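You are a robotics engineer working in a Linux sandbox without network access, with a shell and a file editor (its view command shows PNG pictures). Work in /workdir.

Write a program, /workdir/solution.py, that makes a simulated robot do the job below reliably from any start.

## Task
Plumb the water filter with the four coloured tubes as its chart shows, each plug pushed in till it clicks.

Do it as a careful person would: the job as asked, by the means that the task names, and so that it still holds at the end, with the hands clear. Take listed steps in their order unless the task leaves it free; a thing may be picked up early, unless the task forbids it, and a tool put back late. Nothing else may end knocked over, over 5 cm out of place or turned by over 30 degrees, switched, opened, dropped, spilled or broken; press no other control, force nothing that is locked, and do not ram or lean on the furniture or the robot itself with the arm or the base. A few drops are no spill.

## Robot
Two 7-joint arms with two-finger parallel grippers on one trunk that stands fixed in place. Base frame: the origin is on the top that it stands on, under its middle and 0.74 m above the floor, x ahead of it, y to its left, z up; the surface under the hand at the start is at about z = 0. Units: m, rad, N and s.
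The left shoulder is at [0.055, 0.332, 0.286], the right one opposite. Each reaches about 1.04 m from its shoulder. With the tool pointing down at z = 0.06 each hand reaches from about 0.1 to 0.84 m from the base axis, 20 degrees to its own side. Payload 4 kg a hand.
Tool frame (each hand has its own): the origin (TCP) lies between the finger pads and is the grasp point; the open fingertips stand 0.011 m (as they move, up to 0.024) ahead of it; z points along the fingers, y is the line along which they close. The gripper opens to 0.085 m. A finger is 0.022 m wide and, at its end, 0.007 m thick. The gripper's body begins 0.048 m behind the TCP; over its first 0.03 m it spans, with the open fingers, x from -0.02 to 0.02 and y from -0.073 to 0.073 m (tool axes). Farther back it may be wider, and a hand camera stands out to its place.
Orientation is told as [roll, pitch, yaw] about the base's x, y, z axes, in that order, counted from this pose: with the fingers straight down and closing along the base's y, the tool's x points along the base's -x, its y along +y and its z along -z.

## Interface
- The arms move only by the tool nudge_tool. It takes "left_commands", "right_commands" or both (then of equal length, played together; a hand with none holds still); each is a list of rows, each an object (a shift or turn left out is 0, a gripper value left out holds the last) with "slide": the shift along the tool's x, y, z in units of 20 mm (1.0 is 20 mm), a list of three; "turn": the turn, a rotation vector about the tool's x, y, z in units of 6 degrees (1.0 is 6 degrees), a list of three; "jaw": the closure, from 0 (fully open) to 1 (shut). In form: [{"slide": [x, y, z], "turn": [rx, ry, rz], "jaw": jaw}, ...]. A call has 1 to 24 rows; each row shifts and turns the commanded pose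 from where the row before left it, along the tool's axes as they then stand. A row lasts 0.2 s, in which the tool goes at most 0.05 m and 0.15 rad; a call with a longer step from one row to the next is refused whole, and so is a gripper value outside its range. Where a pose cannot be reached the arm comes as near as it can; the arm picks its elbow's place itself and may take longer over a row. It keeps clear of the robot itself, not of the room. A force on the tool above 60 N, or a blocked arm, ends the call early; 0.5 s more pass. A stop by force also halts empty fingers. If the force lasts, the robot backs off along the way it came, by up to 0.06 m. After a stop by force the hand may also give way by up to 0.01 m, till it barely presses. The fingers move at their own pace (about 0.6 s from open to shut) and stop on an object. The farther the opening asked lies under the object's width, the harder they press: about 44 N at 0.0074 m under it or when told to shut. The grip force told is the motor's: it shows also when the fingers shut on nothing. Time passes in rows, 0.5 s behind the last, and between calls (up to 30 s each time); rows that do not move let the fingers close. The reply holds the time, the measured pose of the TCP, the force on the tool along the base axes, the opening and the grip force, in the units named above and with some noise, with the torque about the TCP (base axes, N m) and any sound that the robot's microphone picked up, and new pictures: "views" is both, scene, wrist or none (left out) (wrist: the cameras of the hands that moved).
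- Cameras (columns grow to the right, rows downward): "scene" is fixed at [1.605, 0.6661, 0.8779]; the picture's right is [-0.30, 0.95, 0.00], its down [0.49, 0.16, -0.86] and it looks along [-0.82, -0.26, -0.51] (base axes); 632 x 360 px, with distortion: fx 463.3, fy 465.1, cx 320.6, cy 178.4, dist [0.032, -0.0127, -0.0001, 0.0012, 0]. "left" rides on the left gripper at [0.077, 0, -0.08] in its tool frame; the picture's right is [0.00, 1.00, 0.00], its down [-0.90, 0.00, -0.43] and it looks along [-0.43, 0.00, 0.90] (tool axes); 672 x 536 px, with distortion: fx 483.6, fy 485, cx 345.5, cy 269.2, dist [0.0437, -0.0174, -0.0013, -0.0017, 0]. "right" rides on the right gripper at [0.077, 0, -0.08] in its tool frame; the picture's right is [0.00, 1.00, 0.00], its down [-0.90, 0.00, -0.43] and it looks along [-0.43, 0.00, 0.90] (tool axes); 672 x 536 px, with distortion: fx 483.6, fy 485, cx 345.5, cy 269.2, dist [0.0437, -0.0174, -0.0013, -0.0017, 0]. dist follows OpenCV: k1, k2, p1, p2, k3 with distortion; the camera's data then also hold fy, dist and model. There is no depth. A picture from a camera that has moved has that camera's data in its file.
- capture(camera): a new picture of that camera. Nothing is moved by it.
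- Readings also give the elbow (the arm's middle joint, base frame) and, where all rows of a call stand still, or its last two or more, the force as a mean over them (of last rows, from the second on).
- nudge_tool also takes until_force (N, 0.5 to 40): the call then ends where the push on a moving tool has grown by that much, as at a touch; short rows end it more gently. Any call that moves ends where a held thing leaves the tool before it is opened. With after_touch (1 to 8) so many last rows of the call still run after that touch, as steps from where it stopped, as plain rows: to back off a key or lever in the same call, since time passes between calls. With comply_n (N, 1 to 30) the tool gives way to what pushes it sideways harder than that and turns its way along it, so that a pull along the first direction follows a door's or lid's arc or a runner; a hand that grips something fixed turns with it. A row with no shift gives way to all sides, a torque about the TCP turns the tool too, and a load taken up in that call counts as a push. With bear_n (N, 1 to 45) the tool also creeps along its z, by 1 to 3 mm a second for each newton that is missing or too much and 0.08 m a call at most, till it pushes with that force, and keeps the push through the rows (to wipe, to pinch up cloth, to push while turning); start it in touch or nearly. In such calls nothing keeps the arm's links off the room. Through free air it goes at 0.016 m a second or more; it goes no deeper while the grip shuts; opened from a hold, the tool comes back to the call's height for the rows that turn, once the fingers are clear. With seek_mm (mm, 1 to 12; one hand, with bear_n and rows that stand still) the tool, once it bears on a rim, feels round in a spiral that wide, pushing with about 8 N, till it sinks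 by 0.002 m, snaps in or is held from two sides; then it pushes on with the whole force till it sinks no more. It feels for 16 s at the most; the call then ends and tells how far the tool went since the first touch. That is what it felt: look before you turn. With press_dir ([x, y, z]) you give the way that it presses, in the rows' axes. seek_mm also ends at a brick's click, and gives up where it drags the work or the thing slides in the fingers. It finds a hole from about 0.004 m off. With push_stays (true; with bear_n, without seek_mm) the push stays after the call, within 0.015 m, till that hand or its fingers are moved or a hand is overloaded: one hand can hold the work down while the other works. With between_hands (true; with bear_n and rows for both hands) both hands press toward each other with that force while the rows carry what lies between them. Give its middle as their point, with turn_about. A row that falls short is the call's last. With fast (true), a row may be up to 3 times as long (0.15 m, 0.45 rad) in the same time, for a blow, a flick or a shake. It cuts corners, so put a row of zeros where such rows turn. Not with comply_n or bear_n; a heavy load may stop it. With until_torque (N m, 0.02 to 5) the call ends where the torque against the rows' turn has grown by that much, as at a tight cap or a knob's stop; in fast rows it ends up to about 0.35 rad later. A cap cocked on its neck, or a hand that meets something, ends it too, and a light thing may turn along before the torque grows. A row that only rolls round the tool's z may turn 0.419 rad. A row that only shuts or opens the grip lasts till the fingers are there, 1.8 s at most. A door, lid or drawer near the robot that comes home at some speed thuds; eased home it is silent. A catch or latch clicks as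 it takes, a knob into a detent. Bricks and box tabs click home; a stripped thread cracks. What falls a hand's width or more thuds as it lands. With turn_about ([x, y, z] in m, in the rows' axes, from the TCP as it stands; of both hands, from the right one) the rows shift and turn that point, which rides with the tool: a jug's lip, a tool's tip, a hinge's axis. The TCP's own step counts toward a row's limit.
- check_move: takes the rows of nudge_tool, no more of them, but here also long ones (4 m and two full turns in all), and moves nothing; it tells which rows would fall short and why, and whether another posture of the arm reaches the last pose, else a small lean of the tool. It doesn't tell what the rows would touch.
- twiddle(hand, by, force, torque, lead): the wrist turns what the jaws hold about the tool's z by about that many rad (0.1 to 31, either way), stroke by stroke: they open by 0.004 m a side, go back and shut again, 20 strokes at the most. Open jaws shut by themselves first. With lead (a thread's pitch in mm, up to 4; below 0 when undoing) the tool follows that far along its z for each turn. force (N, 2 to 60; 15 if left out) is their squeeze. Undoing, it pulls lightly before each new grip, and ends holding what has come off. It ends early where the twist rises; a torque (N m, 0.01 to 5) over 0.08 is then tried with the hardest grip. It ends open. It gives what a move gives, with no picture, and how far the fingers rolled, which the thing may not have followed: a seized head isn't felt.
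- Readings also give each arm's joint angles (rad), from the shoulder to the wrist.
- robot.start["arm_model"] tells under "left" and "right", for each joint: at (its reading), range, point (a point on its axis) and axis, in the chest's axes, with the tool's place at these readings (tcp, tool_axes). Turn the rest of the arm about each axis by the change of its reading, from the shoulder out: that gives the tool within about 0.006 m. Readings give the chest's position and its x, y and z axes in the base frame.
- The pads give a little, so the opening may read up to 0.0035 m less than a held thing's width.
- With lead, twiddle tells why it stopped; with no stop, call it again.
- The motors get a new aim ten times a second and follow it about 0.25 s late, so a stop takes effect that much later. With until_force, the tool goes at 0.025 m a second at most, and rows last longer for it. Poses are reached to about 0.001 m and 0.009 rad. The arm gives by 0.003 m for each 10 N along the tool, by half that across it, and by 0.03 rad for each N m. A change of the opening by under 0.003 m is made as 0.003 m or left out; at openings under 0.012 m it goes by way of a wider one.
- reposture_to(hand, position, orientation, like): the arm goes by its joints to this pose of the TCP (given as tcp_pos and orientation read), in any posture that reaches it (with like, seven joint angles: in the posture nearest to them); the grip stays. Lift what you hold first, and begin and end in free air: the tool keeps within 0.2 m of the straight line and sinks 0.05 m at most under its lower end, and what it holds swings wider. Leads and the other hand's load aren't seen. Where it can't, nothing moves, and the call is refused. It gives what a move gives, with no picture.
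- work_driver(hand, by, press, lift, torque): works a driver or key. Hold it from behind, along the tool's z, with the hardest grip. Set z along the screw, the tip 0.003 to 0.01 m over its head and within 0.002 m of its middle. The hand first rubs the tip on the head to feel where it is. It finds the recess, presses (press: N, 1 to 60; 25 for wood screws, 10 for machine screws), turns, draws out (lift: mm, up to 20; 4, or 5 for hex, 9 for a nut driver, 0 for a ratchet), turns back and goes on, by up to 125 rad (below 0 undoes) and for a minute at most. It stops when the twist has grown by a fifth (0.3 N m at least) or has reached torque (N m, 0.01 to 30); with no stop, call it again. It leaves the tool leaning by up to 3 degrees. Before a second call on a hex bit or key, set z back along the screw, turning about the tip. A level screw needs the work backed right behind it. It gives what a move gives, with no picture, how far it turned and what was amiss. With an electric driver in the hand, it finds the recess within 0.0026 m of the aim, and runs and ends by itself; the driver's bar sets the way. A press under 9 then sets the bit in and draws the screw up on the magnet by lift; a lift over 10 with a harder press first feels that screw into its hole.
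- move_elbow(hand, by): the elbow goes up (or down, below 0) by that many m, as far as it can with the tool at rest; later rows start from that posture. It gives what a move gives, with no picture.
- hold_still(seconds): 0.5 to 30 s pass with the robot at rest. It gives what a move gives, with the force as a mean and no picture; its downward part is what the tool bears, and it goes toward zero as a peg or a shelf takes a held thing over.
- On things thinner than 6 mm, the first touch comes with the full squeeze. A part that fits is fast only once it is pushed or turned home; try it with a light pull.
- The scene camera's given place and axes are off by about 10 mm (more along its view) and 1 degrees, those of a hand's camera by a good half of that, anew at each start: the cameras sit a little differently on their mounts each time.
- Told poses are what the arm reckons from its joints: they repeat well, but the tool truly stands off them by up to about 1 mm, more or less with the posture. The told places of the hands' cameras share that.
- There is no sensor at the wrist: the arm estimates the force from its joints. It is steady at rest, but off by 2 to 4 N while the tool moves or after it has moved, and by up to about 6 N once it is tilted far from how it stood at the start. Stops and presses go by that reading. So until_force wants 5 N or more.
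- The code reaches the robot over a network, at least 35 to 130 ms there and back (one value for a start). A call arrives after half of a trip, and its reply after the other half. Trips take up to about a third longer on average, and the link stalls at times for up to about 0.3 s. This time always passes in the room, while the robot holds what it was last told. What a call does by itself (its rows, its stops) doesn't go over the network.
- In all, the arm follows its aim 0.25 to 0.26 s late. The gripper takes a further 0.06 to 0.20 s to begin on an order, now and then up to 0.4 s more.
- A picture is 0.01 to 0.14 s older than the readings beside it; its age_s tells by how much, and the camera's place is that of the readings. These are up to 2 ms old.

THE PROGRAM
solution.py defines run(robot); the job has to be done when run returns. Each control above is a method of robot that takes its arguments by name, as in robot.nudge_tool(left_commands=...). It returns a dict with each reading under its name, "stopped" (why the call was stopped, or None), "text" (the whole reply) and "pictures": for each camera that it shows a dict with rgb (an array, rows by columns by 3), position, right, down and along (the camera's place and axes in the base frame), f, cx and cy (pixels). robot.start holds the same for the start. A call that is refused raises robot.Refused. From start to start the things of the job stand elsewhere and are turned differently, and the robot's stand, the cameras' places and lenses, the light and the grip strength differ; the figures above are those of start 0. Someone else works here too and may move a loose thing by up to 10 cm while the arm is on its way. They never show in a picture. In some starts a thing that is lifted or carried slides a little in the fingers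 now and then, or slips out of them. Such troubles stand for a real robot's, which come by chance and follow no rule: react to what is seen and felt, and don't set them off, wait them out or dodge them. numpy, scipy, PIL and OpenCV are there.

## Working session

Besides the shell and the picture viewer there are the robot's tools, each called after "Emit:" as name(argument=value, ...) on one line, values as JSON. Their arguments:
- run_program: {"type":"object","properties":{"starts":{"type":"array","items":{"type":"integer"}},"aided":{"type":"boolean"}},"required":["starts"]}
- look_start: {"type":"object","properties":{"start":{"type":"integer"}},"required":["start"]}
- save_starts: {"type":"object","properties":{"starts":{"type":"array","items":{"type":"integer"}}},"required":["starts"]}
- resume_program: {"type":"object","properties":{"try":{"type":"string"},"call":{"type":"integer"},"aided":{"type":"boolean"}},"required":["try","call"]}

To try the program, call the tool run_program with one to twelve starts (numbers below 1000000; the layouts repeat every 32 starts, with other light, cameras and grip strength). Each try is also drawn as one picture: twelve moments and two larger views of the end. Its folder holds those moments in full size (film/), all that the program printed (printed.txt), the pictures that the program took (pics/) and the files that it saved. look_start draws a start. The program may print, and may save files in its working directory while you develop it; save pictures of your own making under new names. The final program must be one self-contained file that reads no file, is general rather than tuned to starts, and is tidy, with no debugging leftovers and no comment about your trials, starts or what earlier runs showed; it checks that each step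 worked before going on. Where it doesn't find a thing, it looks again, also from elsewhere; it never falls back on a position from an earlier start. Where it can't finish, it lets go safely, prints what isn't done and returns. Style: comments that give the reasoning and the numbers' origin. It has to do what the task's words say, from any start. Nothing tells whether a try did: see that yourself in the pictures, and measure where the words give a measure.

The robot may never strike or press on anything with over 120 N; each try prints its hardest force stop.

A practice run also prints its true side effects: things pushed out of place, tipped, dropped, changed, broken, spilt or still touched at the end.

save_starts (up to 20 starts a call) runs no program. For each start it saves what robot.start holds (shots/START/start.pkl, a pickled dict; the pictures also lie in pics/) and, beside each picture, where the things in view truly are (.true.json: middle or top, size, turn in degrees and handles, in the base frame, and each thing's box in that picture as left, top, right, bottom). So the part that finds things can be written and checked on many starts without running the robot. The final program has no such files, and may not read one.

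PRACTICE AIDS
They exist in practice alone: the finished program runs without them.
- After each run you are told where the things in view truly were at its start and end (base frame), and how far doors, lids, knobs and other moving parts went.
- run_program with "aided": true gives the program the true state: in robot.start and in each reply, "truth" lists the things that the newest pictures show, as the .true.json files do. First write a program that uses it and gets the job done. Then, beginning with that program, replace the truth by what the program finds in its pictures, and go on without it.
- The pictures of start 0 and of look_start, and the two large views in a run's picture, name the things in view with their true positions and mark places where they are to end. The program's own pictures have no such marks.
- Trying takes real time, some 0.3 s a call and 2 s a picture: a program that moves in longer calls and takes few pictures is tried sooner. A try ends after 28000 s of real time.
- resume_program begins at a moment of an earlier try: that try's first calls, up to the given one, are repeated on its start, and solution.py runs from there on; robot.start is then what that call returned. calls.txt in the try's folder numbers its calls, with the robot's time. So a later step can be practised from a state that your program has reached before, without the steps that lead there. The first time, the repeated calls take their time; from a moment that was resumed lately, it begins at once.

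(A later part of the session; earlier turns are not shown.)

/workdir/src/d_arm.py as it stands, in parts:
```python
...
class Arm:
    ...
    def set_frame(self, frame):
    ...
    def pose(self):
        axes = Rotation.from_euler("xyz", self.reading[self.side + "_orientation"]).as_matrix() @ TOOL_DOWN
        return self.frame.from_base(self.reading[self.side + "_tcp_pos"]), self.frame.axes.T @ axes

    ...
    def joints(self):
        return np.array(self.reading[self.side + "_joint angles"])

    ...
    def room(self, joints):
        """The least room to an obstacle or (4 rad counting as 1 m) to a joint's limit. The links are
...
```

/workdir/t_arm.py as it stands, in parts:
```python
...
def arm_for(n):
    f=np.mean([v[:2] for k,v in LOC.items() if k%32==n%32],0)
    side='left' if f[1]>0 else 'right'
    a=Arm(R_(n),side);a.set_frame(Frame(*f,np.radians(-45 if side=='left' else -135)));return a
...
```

```bash
cd /workdir && cat src/c_sockets.py src/d_arm.py; cat dev.py mont.py lib0.py t_arm.py
```

```text
# ---------------------------------------------------------------- sockets and calibration

def rim_pixels(view, shade, socket, reach, least):
    """Pixels on the rim of a socket's disc, sought within reach of where it should be; None unless
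    that share (least) of the rim shows. shade is the picture's log brightness."""
    angles = np.linspace(0, 2 * np.pi, 60, endpoint=False)
    spokes = np.outer(np.cos(angles), Y) + np.outer(np.sin(angles), Z)
    steps = np.arange(-reach, reach + 1e-6, 0.0007)
    centres = socket + np.array([y * Y + z * Z for y in steps for z in steps])
    inner, outer = (view.sample(shade, centres[:, None] + (DISC_RADIUS + d) * spokes, np.nan) for d in (-0.0013, 0.0013))
    centre = centres[np.clip(np.nan_to_num(outer - inner), 0, 0.4).sum(axis=1).argmax()]

    radii = DISC_RADIUS + np.linspace(-0.0025, 0.0025, 51)
    profile = np.exp(np.nan_to_num(view.sample(shade, centre + radii[:, None, None] * spokes, np.nan)))
    dark, light = profile[:8].mean(axis=0), profile[-8:].mean(axis=0)
    # The rim lies where the brightness is half way from the disc's to the face's.
    rim = radii[-1] - 0.005 * np.clip((profile - dark) / np.maximum(light - dark, 1e-3), 0, 1).mean(axis=0)
    good = (light > 1.3 * dark) & (dark > 5) & (np.abs(rim - DISC_RADIUS) < 0.0012)
    if good.mean() < least:
        return None
    terms = np.c_[spokes[:, 1:], np.ones(len(angles))]
    circle = least_squares(lambda c: (terms @ c - rim)[good], (0, 0, DISC_RADIUS), loss="cauchy", f_scale=0.0002).x
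    good &= np.abs(terms @ circle - rim) < 0.0005
    return view.project(centre + rim[good, None] * spokes[good]) if good.mean() >= least else None


def find_rims(view, reach, least):
    """The rims in a view as (socket number, rays in the camera's axes) for each socket that shows."""
    shade = np.log(cv2.GaussianBlur(view.rgb.astype(np.float32).mean(axis=2), (0, 0), 0.6) + 2)
    rims = []
    for number, socket in enumerate(SOCKETS):
        pixels = rim_pixels(view, shade, socket, reach, least)
        if pixels is not None:
            rims.append((number, np.array([view.ray(p) for p in pixels]) @ view.axes))
    return rims


def rim_errors(position, axes, rims):
    """By how many mm the rays miss their rims on the face."""
    errors = []
    for number, rays in rims:
        rays = rays @ axes.T
        hits = position - rays * (position[0] / rays[:, :1])
        errors.append(1000 * (np.linalg.norm(hits - SOCKETS[number], axis=1) - DISC_RADIUS))
    return np.concatenate(errors)


def calibrate(sightings, frame):
    """The filter's frame and the camera's mount that explain (picture, rims) from several sides.
    The mount is held near nought by its stated scatter, 6 mm and 0.6 degrees. The last figure is
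    the typical miss in mm."""
    def errors(numbers):
        views = [(View(picture, Frame(*numbers[:3]), numbers[3:]), rims) for picture, rims in sightings]
        # The points of one rim err together, so that they count as a few only.
        return np.r_[np.concatenate([0.5 * rim_errors(v.position, v.axes, rims) for v, rims in views]),
                     numbers[3:6] / 0.006, numbers[6:] / 0.01]

    fit = least_squares(errors, np.r_[frame.numbers, np.zeros(6)], x_scale=0.01, loss="soft_l1", f_scale=0.5)
    return Frame(*fit.x[:3]), fit.x[3:], 2 * np.median(np.abs(fit.fun))


# ---------------------------------------------------------------- the arm

class Trouble(Exception):
    """A step that could not be done."""


# What the arm keeps off, as boxes (low corner, high corner) in the filter's frame.
OBSTACLES = np.array([
    [(-0.10, -0.25, 0.0), (0.0, 0.25, 0.08)],           # the block with the sockets
    [(-0.105, -0.22, 0.0), (-0.088, 0.22, 0.505)],      # the chart's board
    [(-0.09, -0.23, 0.0), (-0.010, 0.16, 0.225)],       # canisters and supply nipple
    [(-0.09, 0.20, 0.0), (0.008, 0.23, 0.24)],          # the spout, which juts out over the face
    [(-2.0, -2.0, -1.0), (2.0, 2.0, 0.0)],              # the table
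    [(-2.0, -2.0, 0.0), (-0.42, 2.0, 2.0)],             # the wall behind
])
# The hand as balls (x, y, z, radius) in the tool's axes: wrist, its sensor pod, palm, knuckles, camera.
HAND_BALLS = np.array([(0, 0, -0.31, 0.065), (0, 0, -0.26, 0.055), (0, 0, -0.21, 0.052), (0, 0, -0.17, 0.05),
                       (0.06, 0.025, -0.17, 0.035), (0.06, -0.025, -0.17, 0.035), (0, 0, -0.135, 0.042),
                       (0, 0, -0.105, 0.04), (0, 0.05, -0.07, 0.022), (0, -0.05, -0.07, 0.022),
                       (0.083, 0, -0.09, 0.032)])
TOOL_DOWN = np.diag([-1.0, 1.0, -1.0])    # the tool's axes at the orientation (0, 0, 0)
FULL_OPENING = 0.085
COMFORT = 0.02                            # room beyond which a posture is good enough


def hand_axes(tilt=0.0, roll=0.0, yaw=0.0):
    """Tool axes in the filter's frame, from degrees. At nought the fingers point down and close along
    the face, with the camera away from it. tilt leans the wrist away from the face, roll leans it to
    the left, and yaw turns all that about the vertical."""
    return turn(np.radians(yaw) * Z) @ turn(np.radians(roll) * X) @ turn(np.radians(tilt) * Y) @ np.diag([1.0, -1, -1])


class Arm:
    """One arm. Poses are (position, axes) in its frame, which is the filter's once that is known."""

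    def __init__(self, robot, side):
        self.robot, self.side = robot, side
        self.reading = robot.start
        self.model = robot.start["arm_model"][side]
        self.limits = np.array(self.model["range"])
        self.limits[3, 0] = 0.3           # a nearly straight elbow cannot follow the rows
        self.mount = np.zeros(6)
        self.doubt = 0.0                  # by how much the filter may stand elsewhere
        self.heard = []
        self.set_frame(Frame())

    def set_frame(self, frame):
        self.frame = frame
        chest, chest_axes = np.array(self.robot.start["chest position"]), np.array(self.robot.start["chest axes"])
        self.joint_points = frame.from_base(np.array(self.model["point"]) @ chest_axes + chest)
        self.joint_axes = np.array([unit(a) for a in self.model["axis"]]) @ chest_axes @ frame.axes
        self.rest_position = frame.from_base(np.array(self.model["tcp"]) @ chest_axes + chest)
        self.rest_axes = turn(turn_vector((np.array(self.model["tool_axes"]) @ chest_axes @ frame.axes).T))
        self.aim = self.pose              # the commanded pose, from which the next rows count

    # ---- readings

    @property
    def pose(self):
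        axes = Rotation.from_euler("xyz", self.reading[self.side + "_orientation"]).as_matrix() @ TOOL_DOWN
        return self.frame.from_base(self.reading[self.side + "_tcp_pos"]), self.frame.axes.T @ axes

    @property
    def joints(self):
        return np.array(self.reading[self.side + "_joint angles"])

    @property
    def force(self):
        told = self.reading.get(self.side + "_mean force", self.reading[self.side + "_contact_force"])
        return np.array(told) @ self.frame.axes

    @property
    def width(self):
        return self.reading[self.side + "_width"]

    def note(self, reply):
        self.reading = reply
        self.heard += [line for line in reply["text"].splitlines() if line.startswith("heard")]
        return reply["stopped"]

    def look(self):
        return View(self.robot.capture(camera=self.side)["pictures"][self.side], self.frame, self.mount)

    # ---- the model

    def chain(self, joints):
        """The tool's pose and each joint's point and axis at these joint angles."""
        rotation, shift = np.eye(3), np.zeros(3)
        points, axes = np.empty((7, 3)), np.empty((7, 3))
        for i, (point, axis) in enumerate(zip(self.joint_points, self.joint_axes)):
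            points[i], axes[i] = rotation @ point + shift, rotation @ axis
            rotation = rotation @ turn(axis * (joints[i] - self.model["at"][i]))
            shift = points[i] - rotation @ point
        return (rotation @ self.rest_position + shift, rotation @ self.rest_axes), points, axes

    def room(self, joints):
        """The least room to an obstacle or (4 rad counting as 1 m) to a joint's limit. The links are
        46 mm in radius and the joints' housings stand out farther; the rest is a margin."""
        (position, axes), points, _ = self.chain(joints)
        along = np.linspace(0, 1, 9)[:, None]
        shoulder, elbow, wrist = points[[1, 3, 5]]
        centres = np.vstack([shoulder + along * (elbow - shoulder), elbow + along * (wrist - elbow),
                             position + HAND_BALLS[:, :3] @ axes.T])
        radii = np.r_[np.full(8, 0.066), 0.08, np.full(9, 0.062), HAND_BALLS[:, 3]]
        outside = np.maximum(np.maximum(OBSTACLES[:, 0] - centres[:, None], centres[:, None] - OBSTACLES[:, 1]), 0)
        gap = (np.linalg.norm(outside, axis=2).min(axis=1) - radii).min() - self.doubt
        return min(gap, (np.minimum(joints - self.limits[:, 0], self.limits[:, 1] - joints).min() - 0.03) / 4)

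    def solve(self, joints, pose, rounds=2):
        """Steps to a pose with the least joint motion, as the robot's rows take them. Also gives
        what is left of the way and the direction in which the joints can move with the tool at rest."""
        for _ in range(rounds):
            (position, axes), points, hinges = self.chain(joints)
            error = np.r_[pose[0] - position, cv2.Rodrigues(pose[1] @ axes.T)[0].ravel()]
            left, sizes, right = np.linalg.svd(np.r_[np.cross(hinges, position - points).T, hinges.T])
            step = right[:6].T @ (sizes / (sizes ** 2 + 1e-4) * (left.T @ error))
            joints = joints + step * min(1.0, 0.4 / (np.abs(step).max() + 1e-9))
        return joints, np.linalg.norm(error[:3]) + 0.2 * np.linalg.norm(error[3:]), right[6]

    def rehearse(self, joints, poses):
        """The least room on straight ways through the poses."""
        least = np.inf
        for pose in poses:
            for part in between(self.chain(joints)[0], pose, 0.025, 0.1):
                joints, miss, _ = self.solve(joints, part)
                least = min(least, self.room(joints), 0.05 - 10 * miss)
        return least

    def swings(self, joints):
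        """The postures that the elbow can swing to with the tool at rest, each with how far that is."""
        pose, floor = self.chain(joints)[0], min(0.0, self.room(joints))
        found = [(0.0, joints)]
        for sign in (1, -1):
            posture, heading = joints, sign * self.solve(joints, pose, 1)[2]
            for far in np.arange(1, 21) * 0.15:
                posture, _, free = self.solve(posture + 0.15 * heading, pose)
                heading = free * np.sign(free @ heading)
                if self.room(posture) < floor:
                    break
                found.append((far, posture))
        return found

    def posture_for(self, pose):
        """The roomiest posture at a pose and its room; below nought, the pose is out of the question.
        The search starts from the elbow up or out, over the line from the shoulder to the wrist."""
        wrist = pose[0] + pose[1] @ HAND_BALLS[0, :3]
        reach = wrist - self.joint_points[1]
        if not 0.245 < np.linalg.norm(reach) < 0.725:      # the links are 0.421 and 0.314 long
            return None, -1.0
        up = self.joint_axes[0, 2]
        heading = np.arctan2(*(self.frame.axes @ reach)[1::-1])
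        best = None, -1.0
        for out in (0.0, 0.7, -0.7):
            seed = np.array([up * (heading - 0.6 * out), 0.6, up * -1.2 * out, 1.5, 0, 1.0, 0])
            seed[6] = turn_vector(pose[1] @ self.chain(seed)[0][1].T) @ self.chain(seed)[2][6]
            joints, miss, _ = self.solve(seed, pose, 14)
            room = self.room(joints) if miss < 0.002 else -1.0
            if room > best[1]:
                best = joints, room
            if room > COMFORT:
                return best
        if best[0] is not None:
            best = max(((posture, self.room(posture)) for _, posture in self.swings(best[0])), key=lambda b: b[1])
        return best

    # ---- moving

    def play(self, rows, **options):
        """Plays rows. Gives why they were stopped, or None."""
        for first in range(0, len(rows), 24):
            stopped = self.note(self.robot.nudge_tool(**{self.side + "_commands": rows[first:first + 24]}, **options))
            if stopped:
                self.aim = self.pose
                return stopped
        return None

    def slide(self, pose, step=0.03, rest=0, **options):
        """Takes the commanded pose straight to a pose, at step metres a row, then rests some rows."""
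        rows = []
        for part in between(self.aim, pose, step, min(0.12, 8 * step)):
            position, axes = self.aim
            rows.append({"slide": (axes.T @ (part[0] - position) / 0.02).tolist(),
                         "turn": (turn_vector(axes.T @ part[1]) / np.radians(6)).tolist()})
            self.aim = part
        return self.play(rows + [{}] * rest, **options)

    def reposture(self, pose, joints):
        orientation = Rotation.from_matrix(self.frame.axes @ pose[1] @ TOOL_DOWN).as_euler("xyz")
        self.note(self.robot.reposture_to(hand=self.side, position=self.frame.to_base(pose[0]).tolist(),
                                          orientation=orientation.tolist(), like=joints.tolist()))
        self.aim = pose

    def prepare(self, poses):
        """Swings the elbow as little as gives room on the way through the poses; tells that room."""
        room = self.rehearse(self.joints, poses)
        if room >= COMFORT:
            return room
        tried = [(self.rehearse(posture, poses), far, posture) for far, posture in self.swings(self.joints)]
        room, far, posture = max(tried, key=lambda t: min(t[0], 1.5 * COMFORT) - 0.005 * t[1])
        if far > 0 and room > 0:
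            start, pose = self.joints, self.aim
            # The joints move in proportion, so short swings keep the tool in its place.
            for share in np.linspace(0, 1, int(far / 0.5) + 2)[1:]:
                self.reposture(pose, self.solve(start + share * (posture - start), self.chain(start)[0], 4)[0])
        return room

    def move(self, pose, then=(), step=0.03, halvings=3):
        """A straight move through free air, in a posture that also suits the poses that follow."""
        if self.prepare([pose, *then]) < 0 and (not then or self.prepare([pose]) < 0):
            if not halvings:
                raise Trouble("no clear way for the arm")
            self.move(between(self.aim, pose, count=2)[0], (), step, halvings - 1)
            return self.move(pose, then, step, halvings - 1)
        for _ in range(3):
            stopped = self.slide(pose, step)
            if stopped:
                raise Trouble(stopped)
            # The arm scatters round its aim by half a millimetre; what is more is an error of the aim.
            off = np.linalg.norm(self.pose[0] - pose[0]) + 0.1 * np.linalg.norm(turn_vector(self.pose[1] @ pose[1].T))
            self.aim = between(self.aim, self.pose, count=2)[0] if off < 0.003 else self.pose
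            if off < 0.003:
                return
        raise Trouble("the arm does not reach its pose")

    def open_to(self, width):
        self.play([{"jaw": float(1 - width / FULL_OPENING)}])


def between(start, end, step=1.0, angle=1.0, count=None):
    """Evenly spaced poses after start, up to and with end."""
    shift, spin = end[0] - start[0], turn_vector(end[1] @ start[1].T)
    count = count or int(max(np.linalg.norm(shift) / step, np.linalg.norm(spin) / angle)) + 1
    return [(start[0] + shift * k / count, turn(spin * k / count) @ start[1]) for k in range(1, count + 1)]


import numpy as np, cv2, pickle, json
def K(p): return np.array([[p['f'],0,p['cx']],[0,p['fy'],p['cy']],[0,0,1.]])
def Rm(p): return np.array([p['right'],p['down'],p['along']],float)
def ray(p,uv):
    n=cv2.undistortPoints(np.array(uv,float).reshape(-1,1,2),K(p),np.array(p['dist'],float)).reshape(-1,2)
    return np.c_[n,np.ones(len(n))]@Rm(p)
def hit(p,uv,n,d):
    r=ray(p,uv);o=np.array(p['position']);n=np.array(n,float)
    return o+r*((d-o@n)/(r@n))[:,None]
def start(s): return pickle.load(open(f'/workdir/shots/{s}/start.pkl','rb'))
import sys,glob
from PIL import Image,ImageDraw
def mont(files,out,cols=3,scale=1.0,crop=None):
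    ims=[Image.open(f).convert('RGB') for f in files]
    if crop: ims=[i.crop(crop) for i in ims]
    w,h=int(ims[0].width*scale),int(ims[0].height*scale)
    W=Image.new('RGB',(w*cols,h*((len(ims)+cols-1)//cols)))
    for i,(im,f) in enumerate(zip(ims,files)):
        im=im.resize((w,h),Image.LANCZOS);ImageDraw.Draw(im).text((4,4),f.split('/')[-1],fill=(255,255,0));W.paste(im,((i%cols)*w,(i//cols)*h))
    W.save(out)
if __name__=='__main__':
    f=sorted(glob.glob(sys.argv[1]));a,b=int(sys.argv[2]),int(sys.argv[3])
    mont(f[a:b],'/workdir/v/a.png',int(sys.argv[4]),float(sys.argv[5]))
import numpy as np, cv2, pickle
from scipy.spatial.transform import Rotation as Rot
R0=np.diag([-1.,1,-1])
def rot_of(rpy): return Rot.from_euler('xyz',rpy).as_matrix()@R0
def rpy_of(R): return Rot.from_matrix(R@R0).as_euler('xyz')
def rv(v): return Rot.from_rotvec(v).as_matrix()
class Hand:
    def __init__(s,robot,side):
        s.r=robot;s.side=side;s.st=robot.start;s.shots=[]
    @property
    def p(s): return np.array(s.st[s.side+'_tcp_pos'])
    @property
    def R(s): return rot_of(s.st[s.side+'_orientation'])
    @property
    def q(s): return np.array(s.st[s.side+'_joint angles'])
    def rows(s,p,R,step=0.04,ang=0.13,jaw=None):
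        d=p-s.p; w=Rot.from_matrix(s.R.T@R).as_rotvec()
        n=int(max(1,np.ceil(np.linalg.norm(d)/step),np.ceil(np.linalg.norm(w)/ang)))
        out=[];Rc=s.R
        for i in range(n):
            row={'slide':list(map(float,Rc.T@d/n/0.02)),'turn':list(map(float,w/n/np.radians(6)))}
            if jaw is not None: row['jaw']=jaw
            out.append(row);Rc=Rc@rv(w/n)
        return out
    def run(s,rows,**k):
        for i in range(0,len(rows),24):
            s.st=s.r.nudge_tool(**{s.side+'_commands':rows[i:i+24]},**k)
            if s.st['stopped']: print('STOP',s.st['stopped']);break
    def move(s,p,R,step=0.04,ang=0.13,jaw=None,**k):
        s.run(s.rows(np.array(p),R,step,ang,jaw),**k)
        print('move t=%.1f'%s.st['clock'],np.round(p,4),'err',np.round(s.p-p,4),np.round(Rot.from_matrix(R@s.R.T).as_rotvec(),3),'q',s.q,'elb',s.st[s.side+'_elbow'],'F',s.st[s.side+'_contact_force'])
    def shot(s,cam=None):
        r=s.r.capture(camera=cam or s.side)
        s.shots.append({k:v for k,v in r.items()})
        pickle.dump(s.shots,open('shots.pkl','wb'))
        return r
import sys,time,os,pickle
for f in 'a_head b_locate c_sockets d_arm'.split(): exec(open(f'src/{f}.py').read())
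from dev import start
np.set_printoptions(precision=2,suppress=True,linewidth=200)
LOC={**pickle.load(open('loc0.pkl','rb')),**pickle.load(open('loc1.pkl','rb'))}
class R_:
    def __init__(s,n): s.start=start(n)
def arm_for(n):
    f=np.mean([v[:2] for k,v in LOC.items() if k%32==n%32],0)
    side='left' if f[1]>0 else 'right'
    a=Arm(R_(n),side);a.set_frame(Frame(*f,np.radians(-45 if side=='left' else -135)));return a
if __name__=='__main__':
  for n in (2,16,12):
    a=arm_for(n);print(n,a.joint_points[1],a.pose[0],a.chain(a.joints)[0][0]-a.pose[0],a.room(a.joints))
    t=time.time()
    for k in range(8):
        print(k,end=' ')
        for roll in (-20,-10,0,10,20,30):
            A=hand_axes(20,roll);q,r=a.posture_for((SOCKETS[k]+0.013*X-0.021*A[:,2],A));print('%6.3f'%r,end=' ')
        print(q)
    print(time.time()-t)
    for x in (0.05,0.12,0.2):
      for y in np.arange(-0.28,0.35,0.06):
        best='--'
        for roll in (0,8,-8,15,-15,22,-22,30):
            for tilt in (20,15,0,-15) if roll else (20,15):
                A=hand_axes(tilt,roll);q,r=a.posture_for((np.array([x,y,0.005])-0.024*A[:,2],A))
                if r>0: best=f'{tilt}/{roll}';break
            if r>0: break
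        print('%7s'%best,end='')
      print()
```

```bash
cd /workdir && cat solution.py; ls runs/*; cat runs/006_start16/printed.txt | head -60; cat runs/003_start16/printed.txt | head -40
```

```text
import numpy as np, cv2, pickle
from scipy.spatial.transform import Rotation as Rot
R0=np.diag([-1.,1,-1])
def rot_of(rpy): return Rot.from_euler('xyz',rpy).as_matrix()@R0
def rpy_of(R): return Rot.from_matrix(R@R0).as_euler('xyz')
def rv(v): return Rot.from_rotvec(v).as_matrix()
class Hand:
    def __init__(s,robot,side):
        s.r=robot;s.side=side;s.st=robot.start;s.shots=[]
    @property
    def p(s): return np.array(s.st[s.side+'_tcp_pos'])
    @property
    def R(s): return rot_of(s.st[s.side+'_orientation'])
    @property
    def q(s): return np.array(s.st[s.side+'_joint angles'])
    def rows(s,p,R,step=0.04,ang=0.13,jaw=None):
        d=p-s.p; w=Rot.from_matrix(s.R.T@R).as_rotvec()
        n=int(max(1,np.ceil(np.linalg.norm(d)/step),np.ceil(np.linalg.norm(w)/ang)))
        out=[];Rc=s.R
        for i in range(n):
            row={'slide':list(map(float,Rc.T@d/n/0.02)),'turn':list(map(float,w/n/np.radians(6)))}
            if jaw is not None: row['jaw']=jaw
            out.append(row);Rc=Rc@rv(w/n)
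        return out
    def run(s,rows,**k):
        for i in range(0,len(rows),24):
            s.st=s.r.nudge_tool(**{s.side+'_commands':rows[i:i+24]},**k)
            if s.st['stopped']: print('STOP',s.st['stopped']);break
    def move(s,p,R,step=0.04,ang=0.13,jaw=None,**k):
        s.run(s.rows(np.array(p),R,step,ang,jaw),**k)
        print('move t=%.1f'%s.st['clock'],np.round(p,4),'err',np.round(s.p-p,4),np.round(Rot.from_matrix(R@s.R.T).as_rotvec(),3),'q',s.q,'elb',s.st[s.side+'_elbow'],'F',s.st[s.side+'_contact_force'])
    def shot(s,cam=None):
        r=s.r.capture(camera=cam or s.side)
        s.shots.append({k:v for k,v in r.items()})
        pickle.dump(s.shots,open('shots.pkl','wb'))
        return r
def run(robot):
    h=Hand(robot,'right')
    o=np.array([0.5425,-0.4506,0]);F=rv([0,0,np.radians(-135.35)]);W,U,Z=F.T
    def P(x,y,z): return o+F@[x,y,z]
    def T(tilt,yaw=0,roll=0):
        R=np.c_[W,np.cross(-Z,W),-Z]
        return rv(Z*np.radians(yaw))@rv(W*np.radians(roll))@rv(U*np.radians(tilt))@R
    def jaw(w): return 1-w/0.085
    def say(t): print(t,'t',h.st['clock'],'tcp',np.round((h.p-o)@F,4),np.round(np.degrees(Rot.from_matrix(h.R@R.T).as_rotvec()@F),1),'F',np.round(np.array(h.st['right_contact_force'])@F,1),'w',h.st['right_width'],[l for l in h.st['text'].split('\n') if not l.startswith(('left_','right_','chest','clock','right joints'))])
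    R=T(20,0)
    say('start')
    h.run([{},{}],bear_n=36,seek_mm=4,press_dir=list(R.T@-W)); say('seek'); h.shot()
    for i in range(8):
        h.run([{'slide':list(R.T@(-W)*0.25)},{},{}]); say('in %d'%i)
        if np.array(h.st['right_contact_force'])@W>38: break
    h.shot()
    for i in range(24):
        h.run([{'slide':list(R.T@(W)*0.2)},{},{}]); say('out %d'%i)
        if np.array(h.st['right_contact_force'])@W<-25: break
    h.run([{'jaw':jaw(0.03)}]); say('open'); h.shot()
runs/003_start16:
calls.txt
film
film.png
pics
printed.txt
shots.pkl
solution.py

runs/004_start16:
calls.txt
film
film.png
pics
printed.txt
shots.pkl
solution.py

runs/005_start16:
calls.txt
film
film.png
pics
printed.txt
shots.pkl
solution.py

runs/006_start16:
calls.txt
film
film.png
pics
printed.txt
shots.pkl
solution.py
start t 18.1 tcp [0.0424 0.1463 0.0576] [ 0.   0.1 -0.2] F [ 0.3 -1.  -1.5] w 0.0156 []
STOP stopped in row 2 (right hand): it sank and bears again, or is held from two sides; the commanded pose is now the measured one
seek t 24.0 tcp [0.0226 0.1472 0.0606] [-1.2 -4.4 -0.1] F [ 2.1  0.3 -0.8] w 0.0156 ['the right tool went since the first touch: [0.0106, 0.0096, 0.0039]', 'stopped in row 2 (right hand): it sank and bears again, or is held from two sides; the commanded pose is now the measured one']
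in 0 t 25.3 tcp [0.0225 0.1473 0.0607] [-1.4 -4.6 -0.2] F [ 8.4 -2.4  1.6] w 0.0156 []
in 1 t 26.4 tcp [0.0224 0.1474 0.0608] [-1.6 -4.8 -0.2] F [14.1 -4.2  4.5] w 0.0156 []
in 2 t 27.6 tcp [0.0222 0.1474 0.0609] [-1.7 -5.1 -0.2] F [21.1 -5.5  5.6] w 0.0156 []
in 3 t 28.8 tcp [0.0218 0.1474 0.0611] [-1.8 -5.5 -0.3] F [28.1 -8.3  7.6] w 0.0156 []
in 4 t 30.0 tcp [0.0171 0.1476 0.0602] [-1.8 -5.7 -0.2] F [27.4 -9.2  8.2] w 0.0156 ['heard: snap']
in 5 t 31.1 tcp [0.0169 0.1476 0.0602] [-2.  -5.9 -0.2] F [ 33.1 -11.2   9.5] w 0.0156 []
in 6 t 32.3 tcp [0.0167 0.1477 0.0603] [-2.2 -6.4 -0.3] F [ 40.2 -13.8  13.4] w 0.0156 []
out 0 t 33.6 tcp [0.0168 0.1477 0.0602] [-2.1 -6.2 -0.2] F [ 35.4 -12.6  11.7] w 0.0156 []
out 1 t 34.8 tcp [0.0168 0.1477 0.0602] [-2.1 -6.  -0.1] F [ 29.8 -10.5   8.9] w 0.0156 []
out 2 t 35.9 tcp [0.0169 0.1476 0.0601] [-1.8 -5.8 -0.1] F [25.2 -8.   7.4] w 0.0156 []
out 3 t 37.1 tcp [0.0171 0.1476 0.06  ] [-1.7 -5.6 -0.1] F [19.8 -6.4  4.6] w 0.0156 []
out 4 t 38.3 tcp [0.0171 0.1475 0.0599] [-1.6 -5.3 -0.1] F [14.3 -4.9  3.6] w 0.0156 []
out 5 t 39.5 tcp [0.0172 0.1475 0.0598] [-1.4 -5.1 -0. ] F [ 8.9 -1.1  0.7] w 0.0156 []
out 6 t 40.6 tcp [0.0173 0.1473 0.0596] [-1.3 -4.8 -0.1] F [ 3.7  0.2 -0.6] w 0.0156 []
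out 7 t 41.8 tcp [0.0176 0.1473 0.0595] [-1.2 -4.4 -0.1] F [-1.7  1.3 -2.4] w 0.0156 []
out 8 t 43.0 tcp [0.0177 0.1471 0.0594] [-0.9 -4.2 -0.2] F [-6.7  3.5 -5.3] w 0.0156 []
out 9 t 44.1 tcp [0.0203 0.1471 0.0592] [-0.9 -4.1 -0.2] F [-10.4   4.   -5.3] w 0.0156 []
out 10 t 45.3 tcp [0.0318 0.1473 0.0598] [-1.3 -4.8 -0.1] F [-0.2 -0.5 -5.7] w 0.0156 ['heard: pop']
out 11 t 46.5 tcp [0.0359 0.1475 0.062 ] [-1.2 -4.4 -0.1] F [0.1 0.  0. ] w 0.0156 []
out 12 t 47.6 tcp [0.0403 0.1472 0.0625] [-1.3 -4.4 -0.1] F [ 1.1 -0.8 -0.1] w 0.0156 []
out 13 t 48.8 tcp [0.0444 0.1473 0.0631] [-1.3 -4.4 -0.1] F [ 0.9  0.8 -1.4] w 0.0156 []
out 14 t 50.0 tcp [0.0481 0.1473 0.0632] [-1.3 -4.4 -0.1] F [ 0.6  1.2 -0.5] w 0.0156 []
out 15 t 51.2 tcp [0.0523 0.1474 0.0637] [-1.3 -4.4 -0.1] F [ 2.3  0.2 -0.6] w 0.0156 []
out 16 t 52.4 tcp [0.0562 0.1478 0.0636] [-1.3 -4.4 -0.1] F [ 1.6  0.9 -0.2] w 0.0156 []
out 17 t 53.6 tcp [0.0601 0.1472 0.0645] [-1.3 -4.4 -0.1] F [-0.6  0.1 -0.5] w 0.0156 []
out 18 t 54.8 tcp [0.0643 0.1466 0.0643] [-1.3 -4.4 -0. ] F [ 0.3 -1.4  0.7] w 0.0156 []
out 19 t 56.0 tcp [0.0686 0.1471 0.0643] [-1.3 -4.4 -0.1] F [-0.4  0.1 -0.7] w 0.0156 []
out 20 t 57.1 tcp [0.0721 0.1473 0.0654] [-1.3 -4.4 -0.1] F [ 0.3 -0.4  0.9] w 0.0156 []
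out 21 t 58.3 tcp [0.0764 0.1466 0.0654] [-1.3 -4.4 -0.1] F [0.4 0.4 0.5] w 0.0156 []
out 22 t 59.5 tcp [0.0805 0.1476 0.0659] [-1.3 -4.4 -0.1] F [-0.8  1.5 -0.6] w 0.0156 []
out 23 t 60.7 tcp [0.0845 0.1472 0.0658] [-1.3 -4.4 -0.1] F [0.2 0.6 0.5] w 0.0156 []
open t 61.6 tcp [0.0845 0.1472 0.0658] [-1.3 -4.4 -0.1] F [0.3 0.6 0.8] w 0.0304 []
move t=0.8 [ 0.2883 -0.4378  0.45  ] err [-0.0006  0.0001 -0.0006] [-0.002  0.003 -0.001] q [-0.674 -0.138 -0.178  1.525 -0.028  1.749 -2.655] elb [0.0112, -0.298, 0.702] F [-0.6, -1.0, 1.5]
taken dict_keys(['stopped', 'text', 'taken', 'pictures'])
move t=2.6 [ 0.323  -0.4738  0.35  ] err [ 0.0002 -0.0003 -0.0002] [ 0.002 -0.008 -0.001] q [-0.62  -0.017 -0.119  1.738  0.003  1.426 -1.873] elb [0.0499, -0.3299, 0.707] F [-0.7, -1.4, 0.3]
move t=4.5 [ 0.3924 -0.5458  0.35  ] err [-0.0004 -0.0015  0.0005] [-0.004  0.006  0.003] q [-0.979  0.251  0.143  1.669 -0.702  1.503 -1.105] elb [0.115, -0.4211, 0.6929] F [-1.4, -1.2, -0.4]
move t=5.8 [ 0.3924 -0.5458  0.35  ] err [-0.0001  0.0018  0.0002] [ 0.004 -0.003 -0.004] q [-1.136  0.386  0.136  1.756 -0.929  1.646 -0.84 ] elb [0.1218, -0.4762, 0.6751] F [-1.4, -0.8, 0.8]
move t=7.6 [ 0.3924 -0.5458  0.2   ] err [ 0.0005 -0.0006 -0.0002] [ 0.001  0.003 -0.002] q [-0.737  0.333  0.148  1.901 -0.482  0.991 -1.213] elb [0.159, -0.4269, 0.683] F [-0.9, 0.2, 0.6]
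move t=9.5 [ 0.4284 -0.5111  0.2   ] err [0.0004 0.0004 0.0002] [-0.003 -0.003  0.009] q [-0.033  0.452  0.37   1.7    0.086  1.133 -2.046] elb [0.2451, -0.342, 0.6629] F [0.0, -0.1, 0.7]
move t=11.8 [ 0.3537 -0.3471  0.08  ] err [-0.0006 -0.0001 -0.0003] [ 0.002  0.002 -0.007] q [-0.806  0.447 -0.522  2.498 -0.808  0.129 -1.227] elb [0.1799, -0.463, 0.6669] F [-0.7, -0.9, 0.3]
move t=13.3 [ 0.4369 -0.4335  0.08  ] err [ 0.0001 -0.0011 -0.0007] [-0.001 -0.005  0.002] q [-0.672  0.532 -0.182  2.149 -0.592  0.442 -1.323] elb [0.2231, -0.4669, 0.6491] F [-0.4, -0.5, 0.9]
move t=15.3 [ 0.5202 -0.5199  0.08  ] err [-0.0007  0.0002  0.0016] [-0.002  0.001 -0.001] q [-0.689  0.623 -0.154  1.939 -0.576  0.396 -1.253] elb [0.245, -0.4899, 0.6279] F [-1.5, -0.7, 0.1]
move t=16.6 [ 0.5896 -0.5919  0.08  ] err [-0.0003 -0.0005  0.0001] [-0.002  0.001 -0.003] q [-0.665  0.771 -0.065  1.587 -0.483  0.609 -1.342] elb [0.2869, -0.515, 0.588] F [-0.4, -1.1, 1.2]
move t=19.0 [ 0.4631 -0.5471  0.2   ] err [ 0.0006  0.0019 -0.0012] [0.007 0.005 0.007] q [-0.773  0.541 -0.106  1.555 -0.284  1.19  -1.054] elb [0.2111, -0.4849, 0.647] F [0.2, -0.3, -0.2]
move t=21.5 [ 0.4631 -0.5471  0.2   ] err [-0.0003  0.      0.    ] [-0.004 -0.004 -0.002] q [-0.618  0.333  0.086  1.895 -0.456  0.759 -1.894] elb [0.17, -0.415, 0.683] F [1.0, -0.9, 0.0]
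```

View /workdir/start0/pics/000_scene.png

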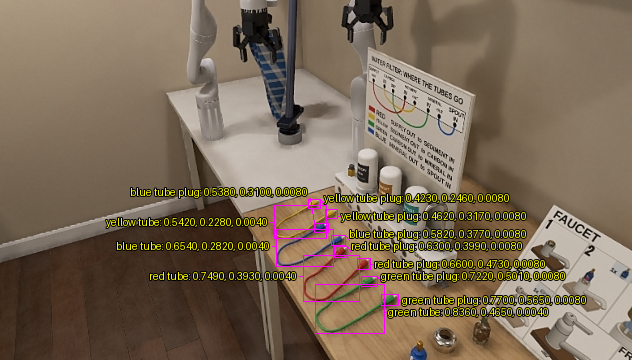

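```bash
cd /workdir && ls runs/003_start16/pics runs/004_start16/pics runs/005_start16/pics | head -90; python3 mont.py 'runs/003_start16/pics/*right.png' 1 13 4 0.6
```

```text
runs/003_start16/pics:
000_left.json
000_left.png
000_right.json
000_right.png
000_scene.json
000_scene.png
002_right.json
002_right.png
004_right.json
004_right.png
006_right.json
006_right.png
009_right.json
009_right.png
011_right.json
011_right.png
013_right.json
013_right.png
016_right.json
016_right.png
018_right.json
018_right.png
020_right.json
020_right.png
022_right.json
022_right.png
025_right.json
025_right.png
027_right.json
027_right.png
028_scene.json
028_scene.png

runs/004_start16/pics:
000_left.json
000_left.png
000_right.json
000_right.png
000_scene.json
000_scene.png
008_right.json
008_right.png
012_right.json
012_right.png
014_right.json
014_right.png
016_right.json
016_right.png
019_right.json
019_right.png
023_right.json
023_right.png
027_right.json
027_right.png
032_right.json
032_right.png
037_right.json
037_right.png
041_right.json
041_right.png
050_right.json
050_right.png
052_right.json
052_right.png
054_right.json
054_right.png

runs/005_start16/pics:
026_right.json
026_right.png
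036_right.json
036_right.png
049_right.json
049_right.png
051_right.json
051_right.png
054_right.json
054_right.png
056_right.json
056_right.png
```

View /workdir/v/a.png

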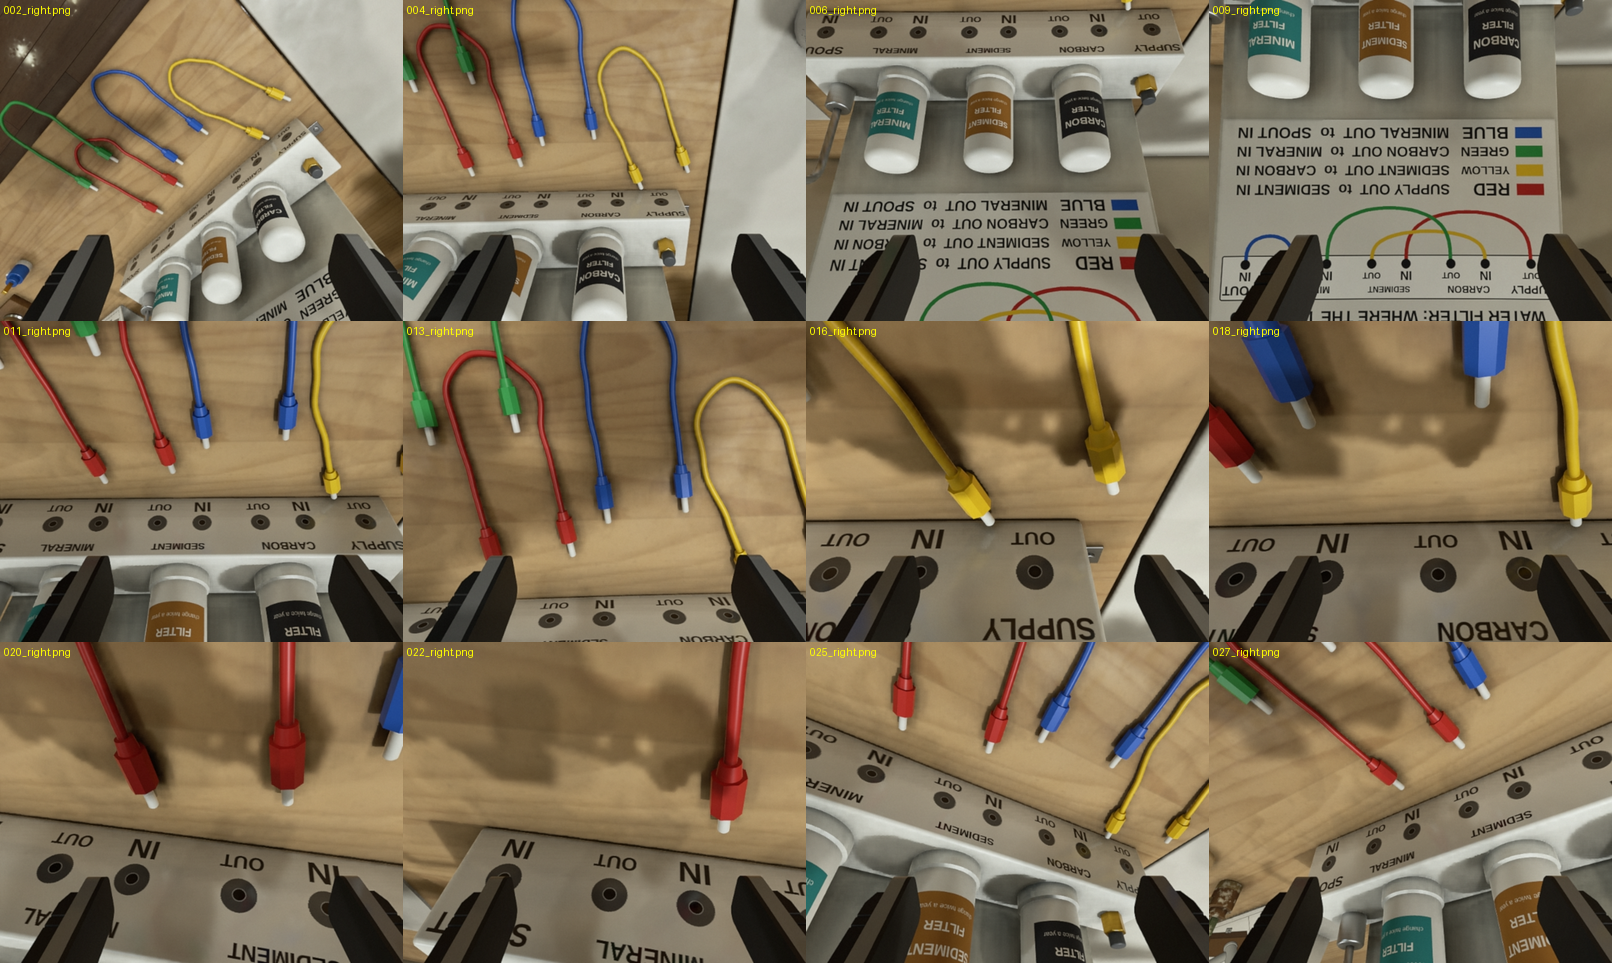

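```bash
cd /workdir && cat > t_st.py <<'E'
from t_arm import *
for n in range(0,64):
    a=arm_for(n); o=Arm(a.robot,'left' if a.side=='right' else 'right')
    b=o.pose[0].copy(); o.set_frame(a.frame)
    yaw=np.degrees(np.arctan2(a.pose[1][1,0],a.pose[1][0,0]))
    print(n,a.side[0],a.pose[0],'%4.0f'%yaw,a.joints,'room %.3f'%a.room(a.joints),'| idle',b,o.joints[:3])
print(a.limits)
E
python3 t_st.py
```

```text
0 l [-0.1  -0.23  0.51] -135 [-1.13 -0.23 -0.6   1.34 -0.14  1.99 -2.66] room 0.007 | idle [0.37 0.07 0.46] [0.91 0.53 0.01]
1 l [-0.11 -0.27  0.46] -135 [-0.9  -0.26 -0.41  1.56 -0.11  1.82 -2.67] room 0.028 | idle [0.37 0.06 0.48] [0.89 0.54 0.01]
2 l [-0.1   0.01  0.46] -135 [-0.18  0.37  0.55  0.94 -0.2   1.87 -2.51] room 0.010 | idle [0.38 0.02 0.46] [ 0.83  0.43 -0.  ]
3 l [-0.1  -0.26  0.46] -135 [-1.18 -0.28 -0.61  1.54 -0.17  1.83 -2.6 ] room 0.021 | idle [0.37 0.05 0.46] [0.9  0.49 0.04]
4 l [-0.11 -0.24  0.5 ] -135 [-1.15 -0.25 -0.58  1.38 -0.14  1.97 -2.62] room 0.011 | idle [0.37 0.06 0.46] [0.9  0.5  0.03]
5 l [-0.04 -0.34  0.46] -135 [ 0.92 -0.29  0.4   1.59  0.12  1.83  2.64] room 0.002 | idle [0.38 0.03 0.46] [ 0.84  0.44 -0.01]
6 l [-0.05 -0.32  0.49] -135 [ 1.18 -0.32  0.53  1.48  0.17  1.93  2.53] room 0.002 | idle [0.38 0.01 0.46] [0.83 0.4  0.02]
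7 l [-0.12 -0.23  0.46] -135 [-1.18 -0.3  -0.55  1.56 -0.16  1.84 -2.53] room 0.022 | idle [0.37 0.04 0.46] [0.89 0.47 0.04]
8 r [ 0.05 -0.33  0.5 ]  -45 [ 1.14 -0.31  0.51  1.44  0.16  1.97  2.56] room 0.010 | idle [0.36 0.26 0.39] [ 1.29 -0.52  0.53]
9 l [-0.06 -0.34  0.46] -135 [ 1.33 -0.41  0.57  1.61  0.23  1.88  2.4 ] room -0.021 | idle [0.38 0.02 0.49] [0.85 0.45 0.05]
10 r [ 0.09 -0.34  0.51]  -45 [ 1.28 -0.37  0.54  1.44  0.21  2.02  2.46] room -0.001 | idle [0.36 0.26 0.39] [ 2.08 -0.51  1.2 ]
11 l [-0.11 -0.25  0.46] -135 [-1.11 -0.27 -0.58  1.54 -0.15  1.83 -2.64] room 0.026 | idle [0.37 0.06 0.46] [0.93 0.53 0.08]
12 r [ 0.08 -0.25  0.51]  -45 [-1.18 -0.26 -0.56  1.36 -0.15  1.99 -2.57] room 0.005 | idle [0.36 0.26 0.39] [ 1.26 -0.51  0.52]
13 l [-0.05 -0.33  0.46] -135 [ 0.93 -0.29  0.41  1.58  0.12  1.82  2.64] room -0.005 | idle [0.37 0.07 0.46] [0.95 0.54 0.09]
14 r [ 0.1  -0.24  0.48]  -45 [-1.36 -0.26 -0.83  1.4  -0.2   1.91 -2.67] room 0.026 | idle [ 0.37 -0.06  0.46] [ 0.9   0.53 -0.02]
15 l [-0.07 -0.32  0.48] -135 [ 0.9  -0.32  0.38  1.53  0.12  1.91  2.64] room -0.016 | idle [0.37 0.06 0.46] [0.9  0.52 0.02]
16 r [ 0.16 -0.15  0.46]  -45 [-0.65 -0.06 -0.22  1.42 -0.01  1.77 -2.72] room 0.060 | idle [ 0.38 -0.02  0.46] [0.88 0.43 0.08]
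17 l [-0.07 -0.32  0.49] -135 [ 1.13 -0.36  0.48  1.5   0.18  1.96  2.53] room -0.023 | idle [0.38 0.01 0.49] [ 0.81  0.45 -0.04]
18 l [-0.12 -0.25  0.52] -135 [-0.81 -0.22 -0.33  1.33 -0.08  2.01 -2.69] room 0.000 | idle [0.38 0.   0.46] [0.82 0.39 0.02]
19 l [-0.14 -0.26  0.52] -135 [-0.83 -0.22 -0.33  1.33 -0.08  2.02 -2.68] room -0.002 | idle [0.38 0.01 0.46] [0.83 0.4  0.03]
20 l [-0.08 -0.06  0.46] -135 [-0.14  0.16  0.36  1.2  -0.06  1.79 -2.66] room 0.005 | idle [0.37 0.03 0.46] [0.87 0.45 0.03]
21 r [ 0.11 -0.16  0.46]  -45 [-0.81 -0.07 -0.34  1.43 -0.02  1.77 -2.67] room 0.059 | idle [0.36 0.26 0.46] [ 0.95 -0.42  0.37]
22 r [ 0.11 -0.17  0.46]  -45 [-0.15 -0.02  0.14  1.39  0.    1.77 -2.85] room 0.043 | idle [ 0.37 -0.03  0.46] [ 0.84  0.46 -0.03]
23 l [-0.09 -0.32  0.5 ] -135 [ 0.78 -0.31  0.32  1.47  0.1   1.97  2.71] room -0.023 | idle [0.38 0.01 0.46] [0.83 0.41 0.02]
24 l [-0.07 -0.33  0.46] -135 [ 0.88 -0.32  0.37  1.6   0.12  1.83  2.65] room -0.023 | idle [0.37 0.04 0.46] [0.88 0.48 0.03]
25 r [ 0.09 -0.32  0.5 ]  -45 [ 1.29 -0.37  0.54  1.45  0.21  2.01  2.45] room 0.000 | idle [ 0.37 -0.07  0.46] [ 0.73  0.57 -0.5 ]
26 r [ 0.11 -0.16  0.46]  -45 [-0.63 -0.06 -0.19  1.43 -0.01  1.78 -2.71] room 0.059 | idle [0.36 0.26 0.46] [ 0.9  -0.41  0.34]
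27 l [-0.04 -0.33  0.51] -135 [ 1.13 -0.27  0.53  1.4   0.14  1.97  2.58] room 0.011 | idle [0.37 0.05 0.46] [0.9  0.49 0.04]
28 l [-0.05 -0.32  0.46] -135 [ 1.21 -0.35  0.54  1.59  0.18  1.85  2.5 ] room -0.012 | idle [0.37 0.06 0.46] [0.9  0.52 0.02]
29 r [ 0.09 -0.25  0.48]  -45 [-1.35 -0.28 -0.75  1.43 -0.2   1.91 -2.6 ] room 0.025 | idle [0.36 0.26 0.48] [ 0.5  -0.36  0.15]
30 l [-0.11 -0.09  0.46] -135 [ 0.17  0.18  0.76  1.21 -0.13  1.8  -2.59] room 0.007 | idle [0.38 0.01 0.48] [ 0.8   0.43 -0.05]
31 l [-0.05 -0.32  0.46] -135 [ 1.22 -0.35  0.55  1.59  0.18  1.85  2.5 ] room -0.009 | idle [0.38 0.01 0.46] [0.83 0.4  0.03]
32 l [-0.04 -0.31  0.52] -135 [ 0.89 -0.24  0.4   1.34  0.1   2.02  2.68] room -0.001 | idle [0.38 0.   0.46] [0.82 0.39 0.02]
33 l [-0.11 -0.26  0.5 ] -135 [-0.99 -0.23 -0.48  1.39 -0.12  1.95 -2.67] room 0.015 | idle [0.37 0.04 0.48] [0.87 0.5  0.03]
34 l [-0.13 -0.24  0.46] -135 [-0.86 -0.25 -0.41  1.55 -0.1   1.82 -2.71] room 0.026 | idle [0.37 0.05 0.46] [0.89 0.5  0.01]
35 l [-0.13 -0.26  0.52] -135 [-1.19 -0.26 -0.53  1.35 -0.14  2.01 -2.53] room -0.000 | idle [0.37 0.05 0.46] [0.9  0.5  0.03]
36 l [-0.09 -0.24  0.46] -135 [-1.22 -0.29 -0.64  1.53 -0.18  1.84 -2.59] room 0.013 | idle [0.38 0.01 0.46] [0.83 0.4  0.03]
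37 l [-0.07 -0.35  0.51] -135 [ 0.93 -0.32  0.39  1.43  0.13  2.    2.64] room -0.007 | idle [0.37 0.05 0.46] [0.9  0.5  0.03]
38 l [-0.08 -0.07  0.46] -135 [-0.14  0.16  0.35  1.2  -0.06  1.79 -2.67] room 0.006 | idle [0.38 0.01 0.46] [0.83 0.41 0.02]
39 l [-0.04 -0.31  0.48] -135 [ 1.52 -0.4   0.66  1.5   0.26  1.96  2.34] room 0.006 | idle [0.38 0.01 0.46] [0.83 0.4  0.02]
40 r [ 0.09 -0.17  0.46]  -45 [-0.38 -0.04 -0.03  1.41 -0.    1.77 -2.79] room 0.058 | idle [0.36 0.26 0.46] [ 1.48 -0.54  0.53]
41 l [-0.1  -0.26  0.46] -135 [-1.1  -0.26 -0.59  1.53 -0.15  1.83 -2.66] room 0.016 | idle [0.38 0.02 0.46] [0.84 0.42 0.01]
42 r [ 0.08 -0.34  0.52]  -45 [ 1.21 -0.3   0.55  1.36  0.17  2.03  2.54] room -0.005 | idle [ 0.38 -0.02  0.46] [0.87 0.43 0.05]
43 l [-0.1  -0.08  0.46] -135 [-0.11  0.16  0.4   1.2  -0.07  1.79 -2.65] room 0.014 | idle [0.38 0.01 0.46] [0.83 0.4  0.02]
44 r [ 0.01 -0.32  0.51]  -45 [ 1.16 -0.3   0.52  1.42  0.16  1.99  2.55] room 0.007 | idle [0.36 0.26 0.39] [ 1.41 -0.55  0.56]
45 l [-0.11 -0.25  0.46] -135 [-0.92 -0.24 -0.48  1.54 -0.12  1.82 -2.72] room 0.021 | idle [0.37 0.07 0.46] [0.94 0.54 0.09]
46 r [ 0.12 -0.16  0.46]  -45 [-0.29 -0.03  0.03  1.4   0.    1.77 -2.81] room 0.052 | idle [0.36 0.26 0.39] [ 0.22 -0.01 -0.01]
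47 l [-0.04 -0.32  0.52] -135 [ 1.08 -0.24  0.51  1.33  0.13  2.02  2.62] room -0.001 | idle [0.38 0.01 0.46] [0.83 0.4  0.03]
48 r [ 0.19 -0.16  0.46]  -45 [-0.88 -0.09 -0.33  1.45 -0.03  1.78 -2.6 ] room 0.058 | idle [ 0.37 -0.06  0.46] [ 0.89  0.52 -0.02]
49 l [-0.06 -0.32  0.51] -135 [ 1.21 -0.31  0.55  1.42  0.17  1.98  2.53] room 0.001 | idle [0.38 0.02 0.46] [0.87 0.42 0.07]
50 l [-0.1  -0.24  0.46] -135 [-0.91 -0.24 -0.48  1.54 -0.11  1.82 -2.72] room 0.015 | idle [0.37 0.06 0.46] [0.92 0.51 0.08]
51 l [-0.1  -0.09  0.46] -135 [-0.04  0.16  0.48  1.2  -0.07  1.79 -2.64] room 0.012 | idle [0.38 0.03 0.46] [ 0.84  0.44 -0.  ]
52 l [-0.1  -0.23  0.46] -135 [-0.82 -0.24 -0.41  1.54 -0.1   1.81 -2.75] room 0.014 | idle [0.38 0.03 0.46] [0.86 0.45 0.03]
53 r [ 0.03 -0.24  0.46]  -45 [ 1.39 -0.35  0.91  1.51  0.28  1.84  2.71] room 0.042 | idle [0.36 0.26 0.46] [ 0.87 -0.41  0.33]
54 r [ 0.1  -0.25  0.46]  -45 [-1.3  -0.26 -0.84  1.49 -0.2   1.83 -2.71] room 0.046 | idle [ 0.37 -0.05  0.46] [0.92 0.5  0.09]
55 l [-0.13 -0.25  0.46] -135 [-0.89 -0.26 -0.41  1.55 -0.11  1.82 -2.68] room 0.029 | idle [0.37 0.03 0.48] [0.87 0.49 0.03]
56 l [-0.12 -0.25  0.46] -135 [-0.95 -0.26 -0.46  1.55 -0.12  1.82 -2.67] room 0.029 | idle [0.37 0.04 0.46] [0.89 0.46 0.06]
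57 r [ 0.14 -0.24  0.51]  -45 [-1.19 -0.26 -0.58  1.37 -0.15  1.98 -2.58] room 0.008 | idle [ 0.37 -0.06  0.46] [0.93 0.52 0.08]
58 r [ 0.11 -0.16  0.46]  -45 [-0.56 -0.05 -0.15  1.42 -0.01  1.78 -2.74] room 0.059 | idle [0.36 0.26 0.46] [ 1.33 -0.5   0.5 ]
59 l [-0.1  -0.16  0.46] -135 [-0.32 -0.04  0.02  1.4   0.    1.77 -2.81] room 0.013 | idle [0.37 0.05 0.46] [0.9  0.5  0.03]
60 l [-0.09 -0.16  0.46] -135 [-0.25 -0.03  0.07  1.4   0.    1.77 -2.82] room 0.013 | idle [0.37 0.03 0.46] [ 0.84  0.44 -0.01]
61 r [ 0.08 -0.16  0.46]  -45 [-0.18 -0.03  0.13  1.4   0.    1.77 -2.83] room 0.048 | idle [0.36 0.26 0.46] [ 0.9  -0.41  0.34]
62 l [-0.12 -0.26  0.46] -135 [-1.22 -0.28 -0.67  1.53 -0.18  1.83 -2.62] room 0.032 | idle [0.38 0.01 0.49] [0.84 0.44 0.05]
63 l [-0.1  -0.16  0.48] -135 [-0.29 -0.03  0.06  1.33  0.    1.84 -2.79] room 0.028 | idle [0.37 0.05 0.46] [0.88 0.49 0.01]
[[-3.05  3.05]
 [-2.2   2.2 ]
 [-3.05  3.05]
 [ 0.3   2.53]
 [-3.05  3.05]
 [-2.04  2.04]
 [-3.05  3.05]]
```

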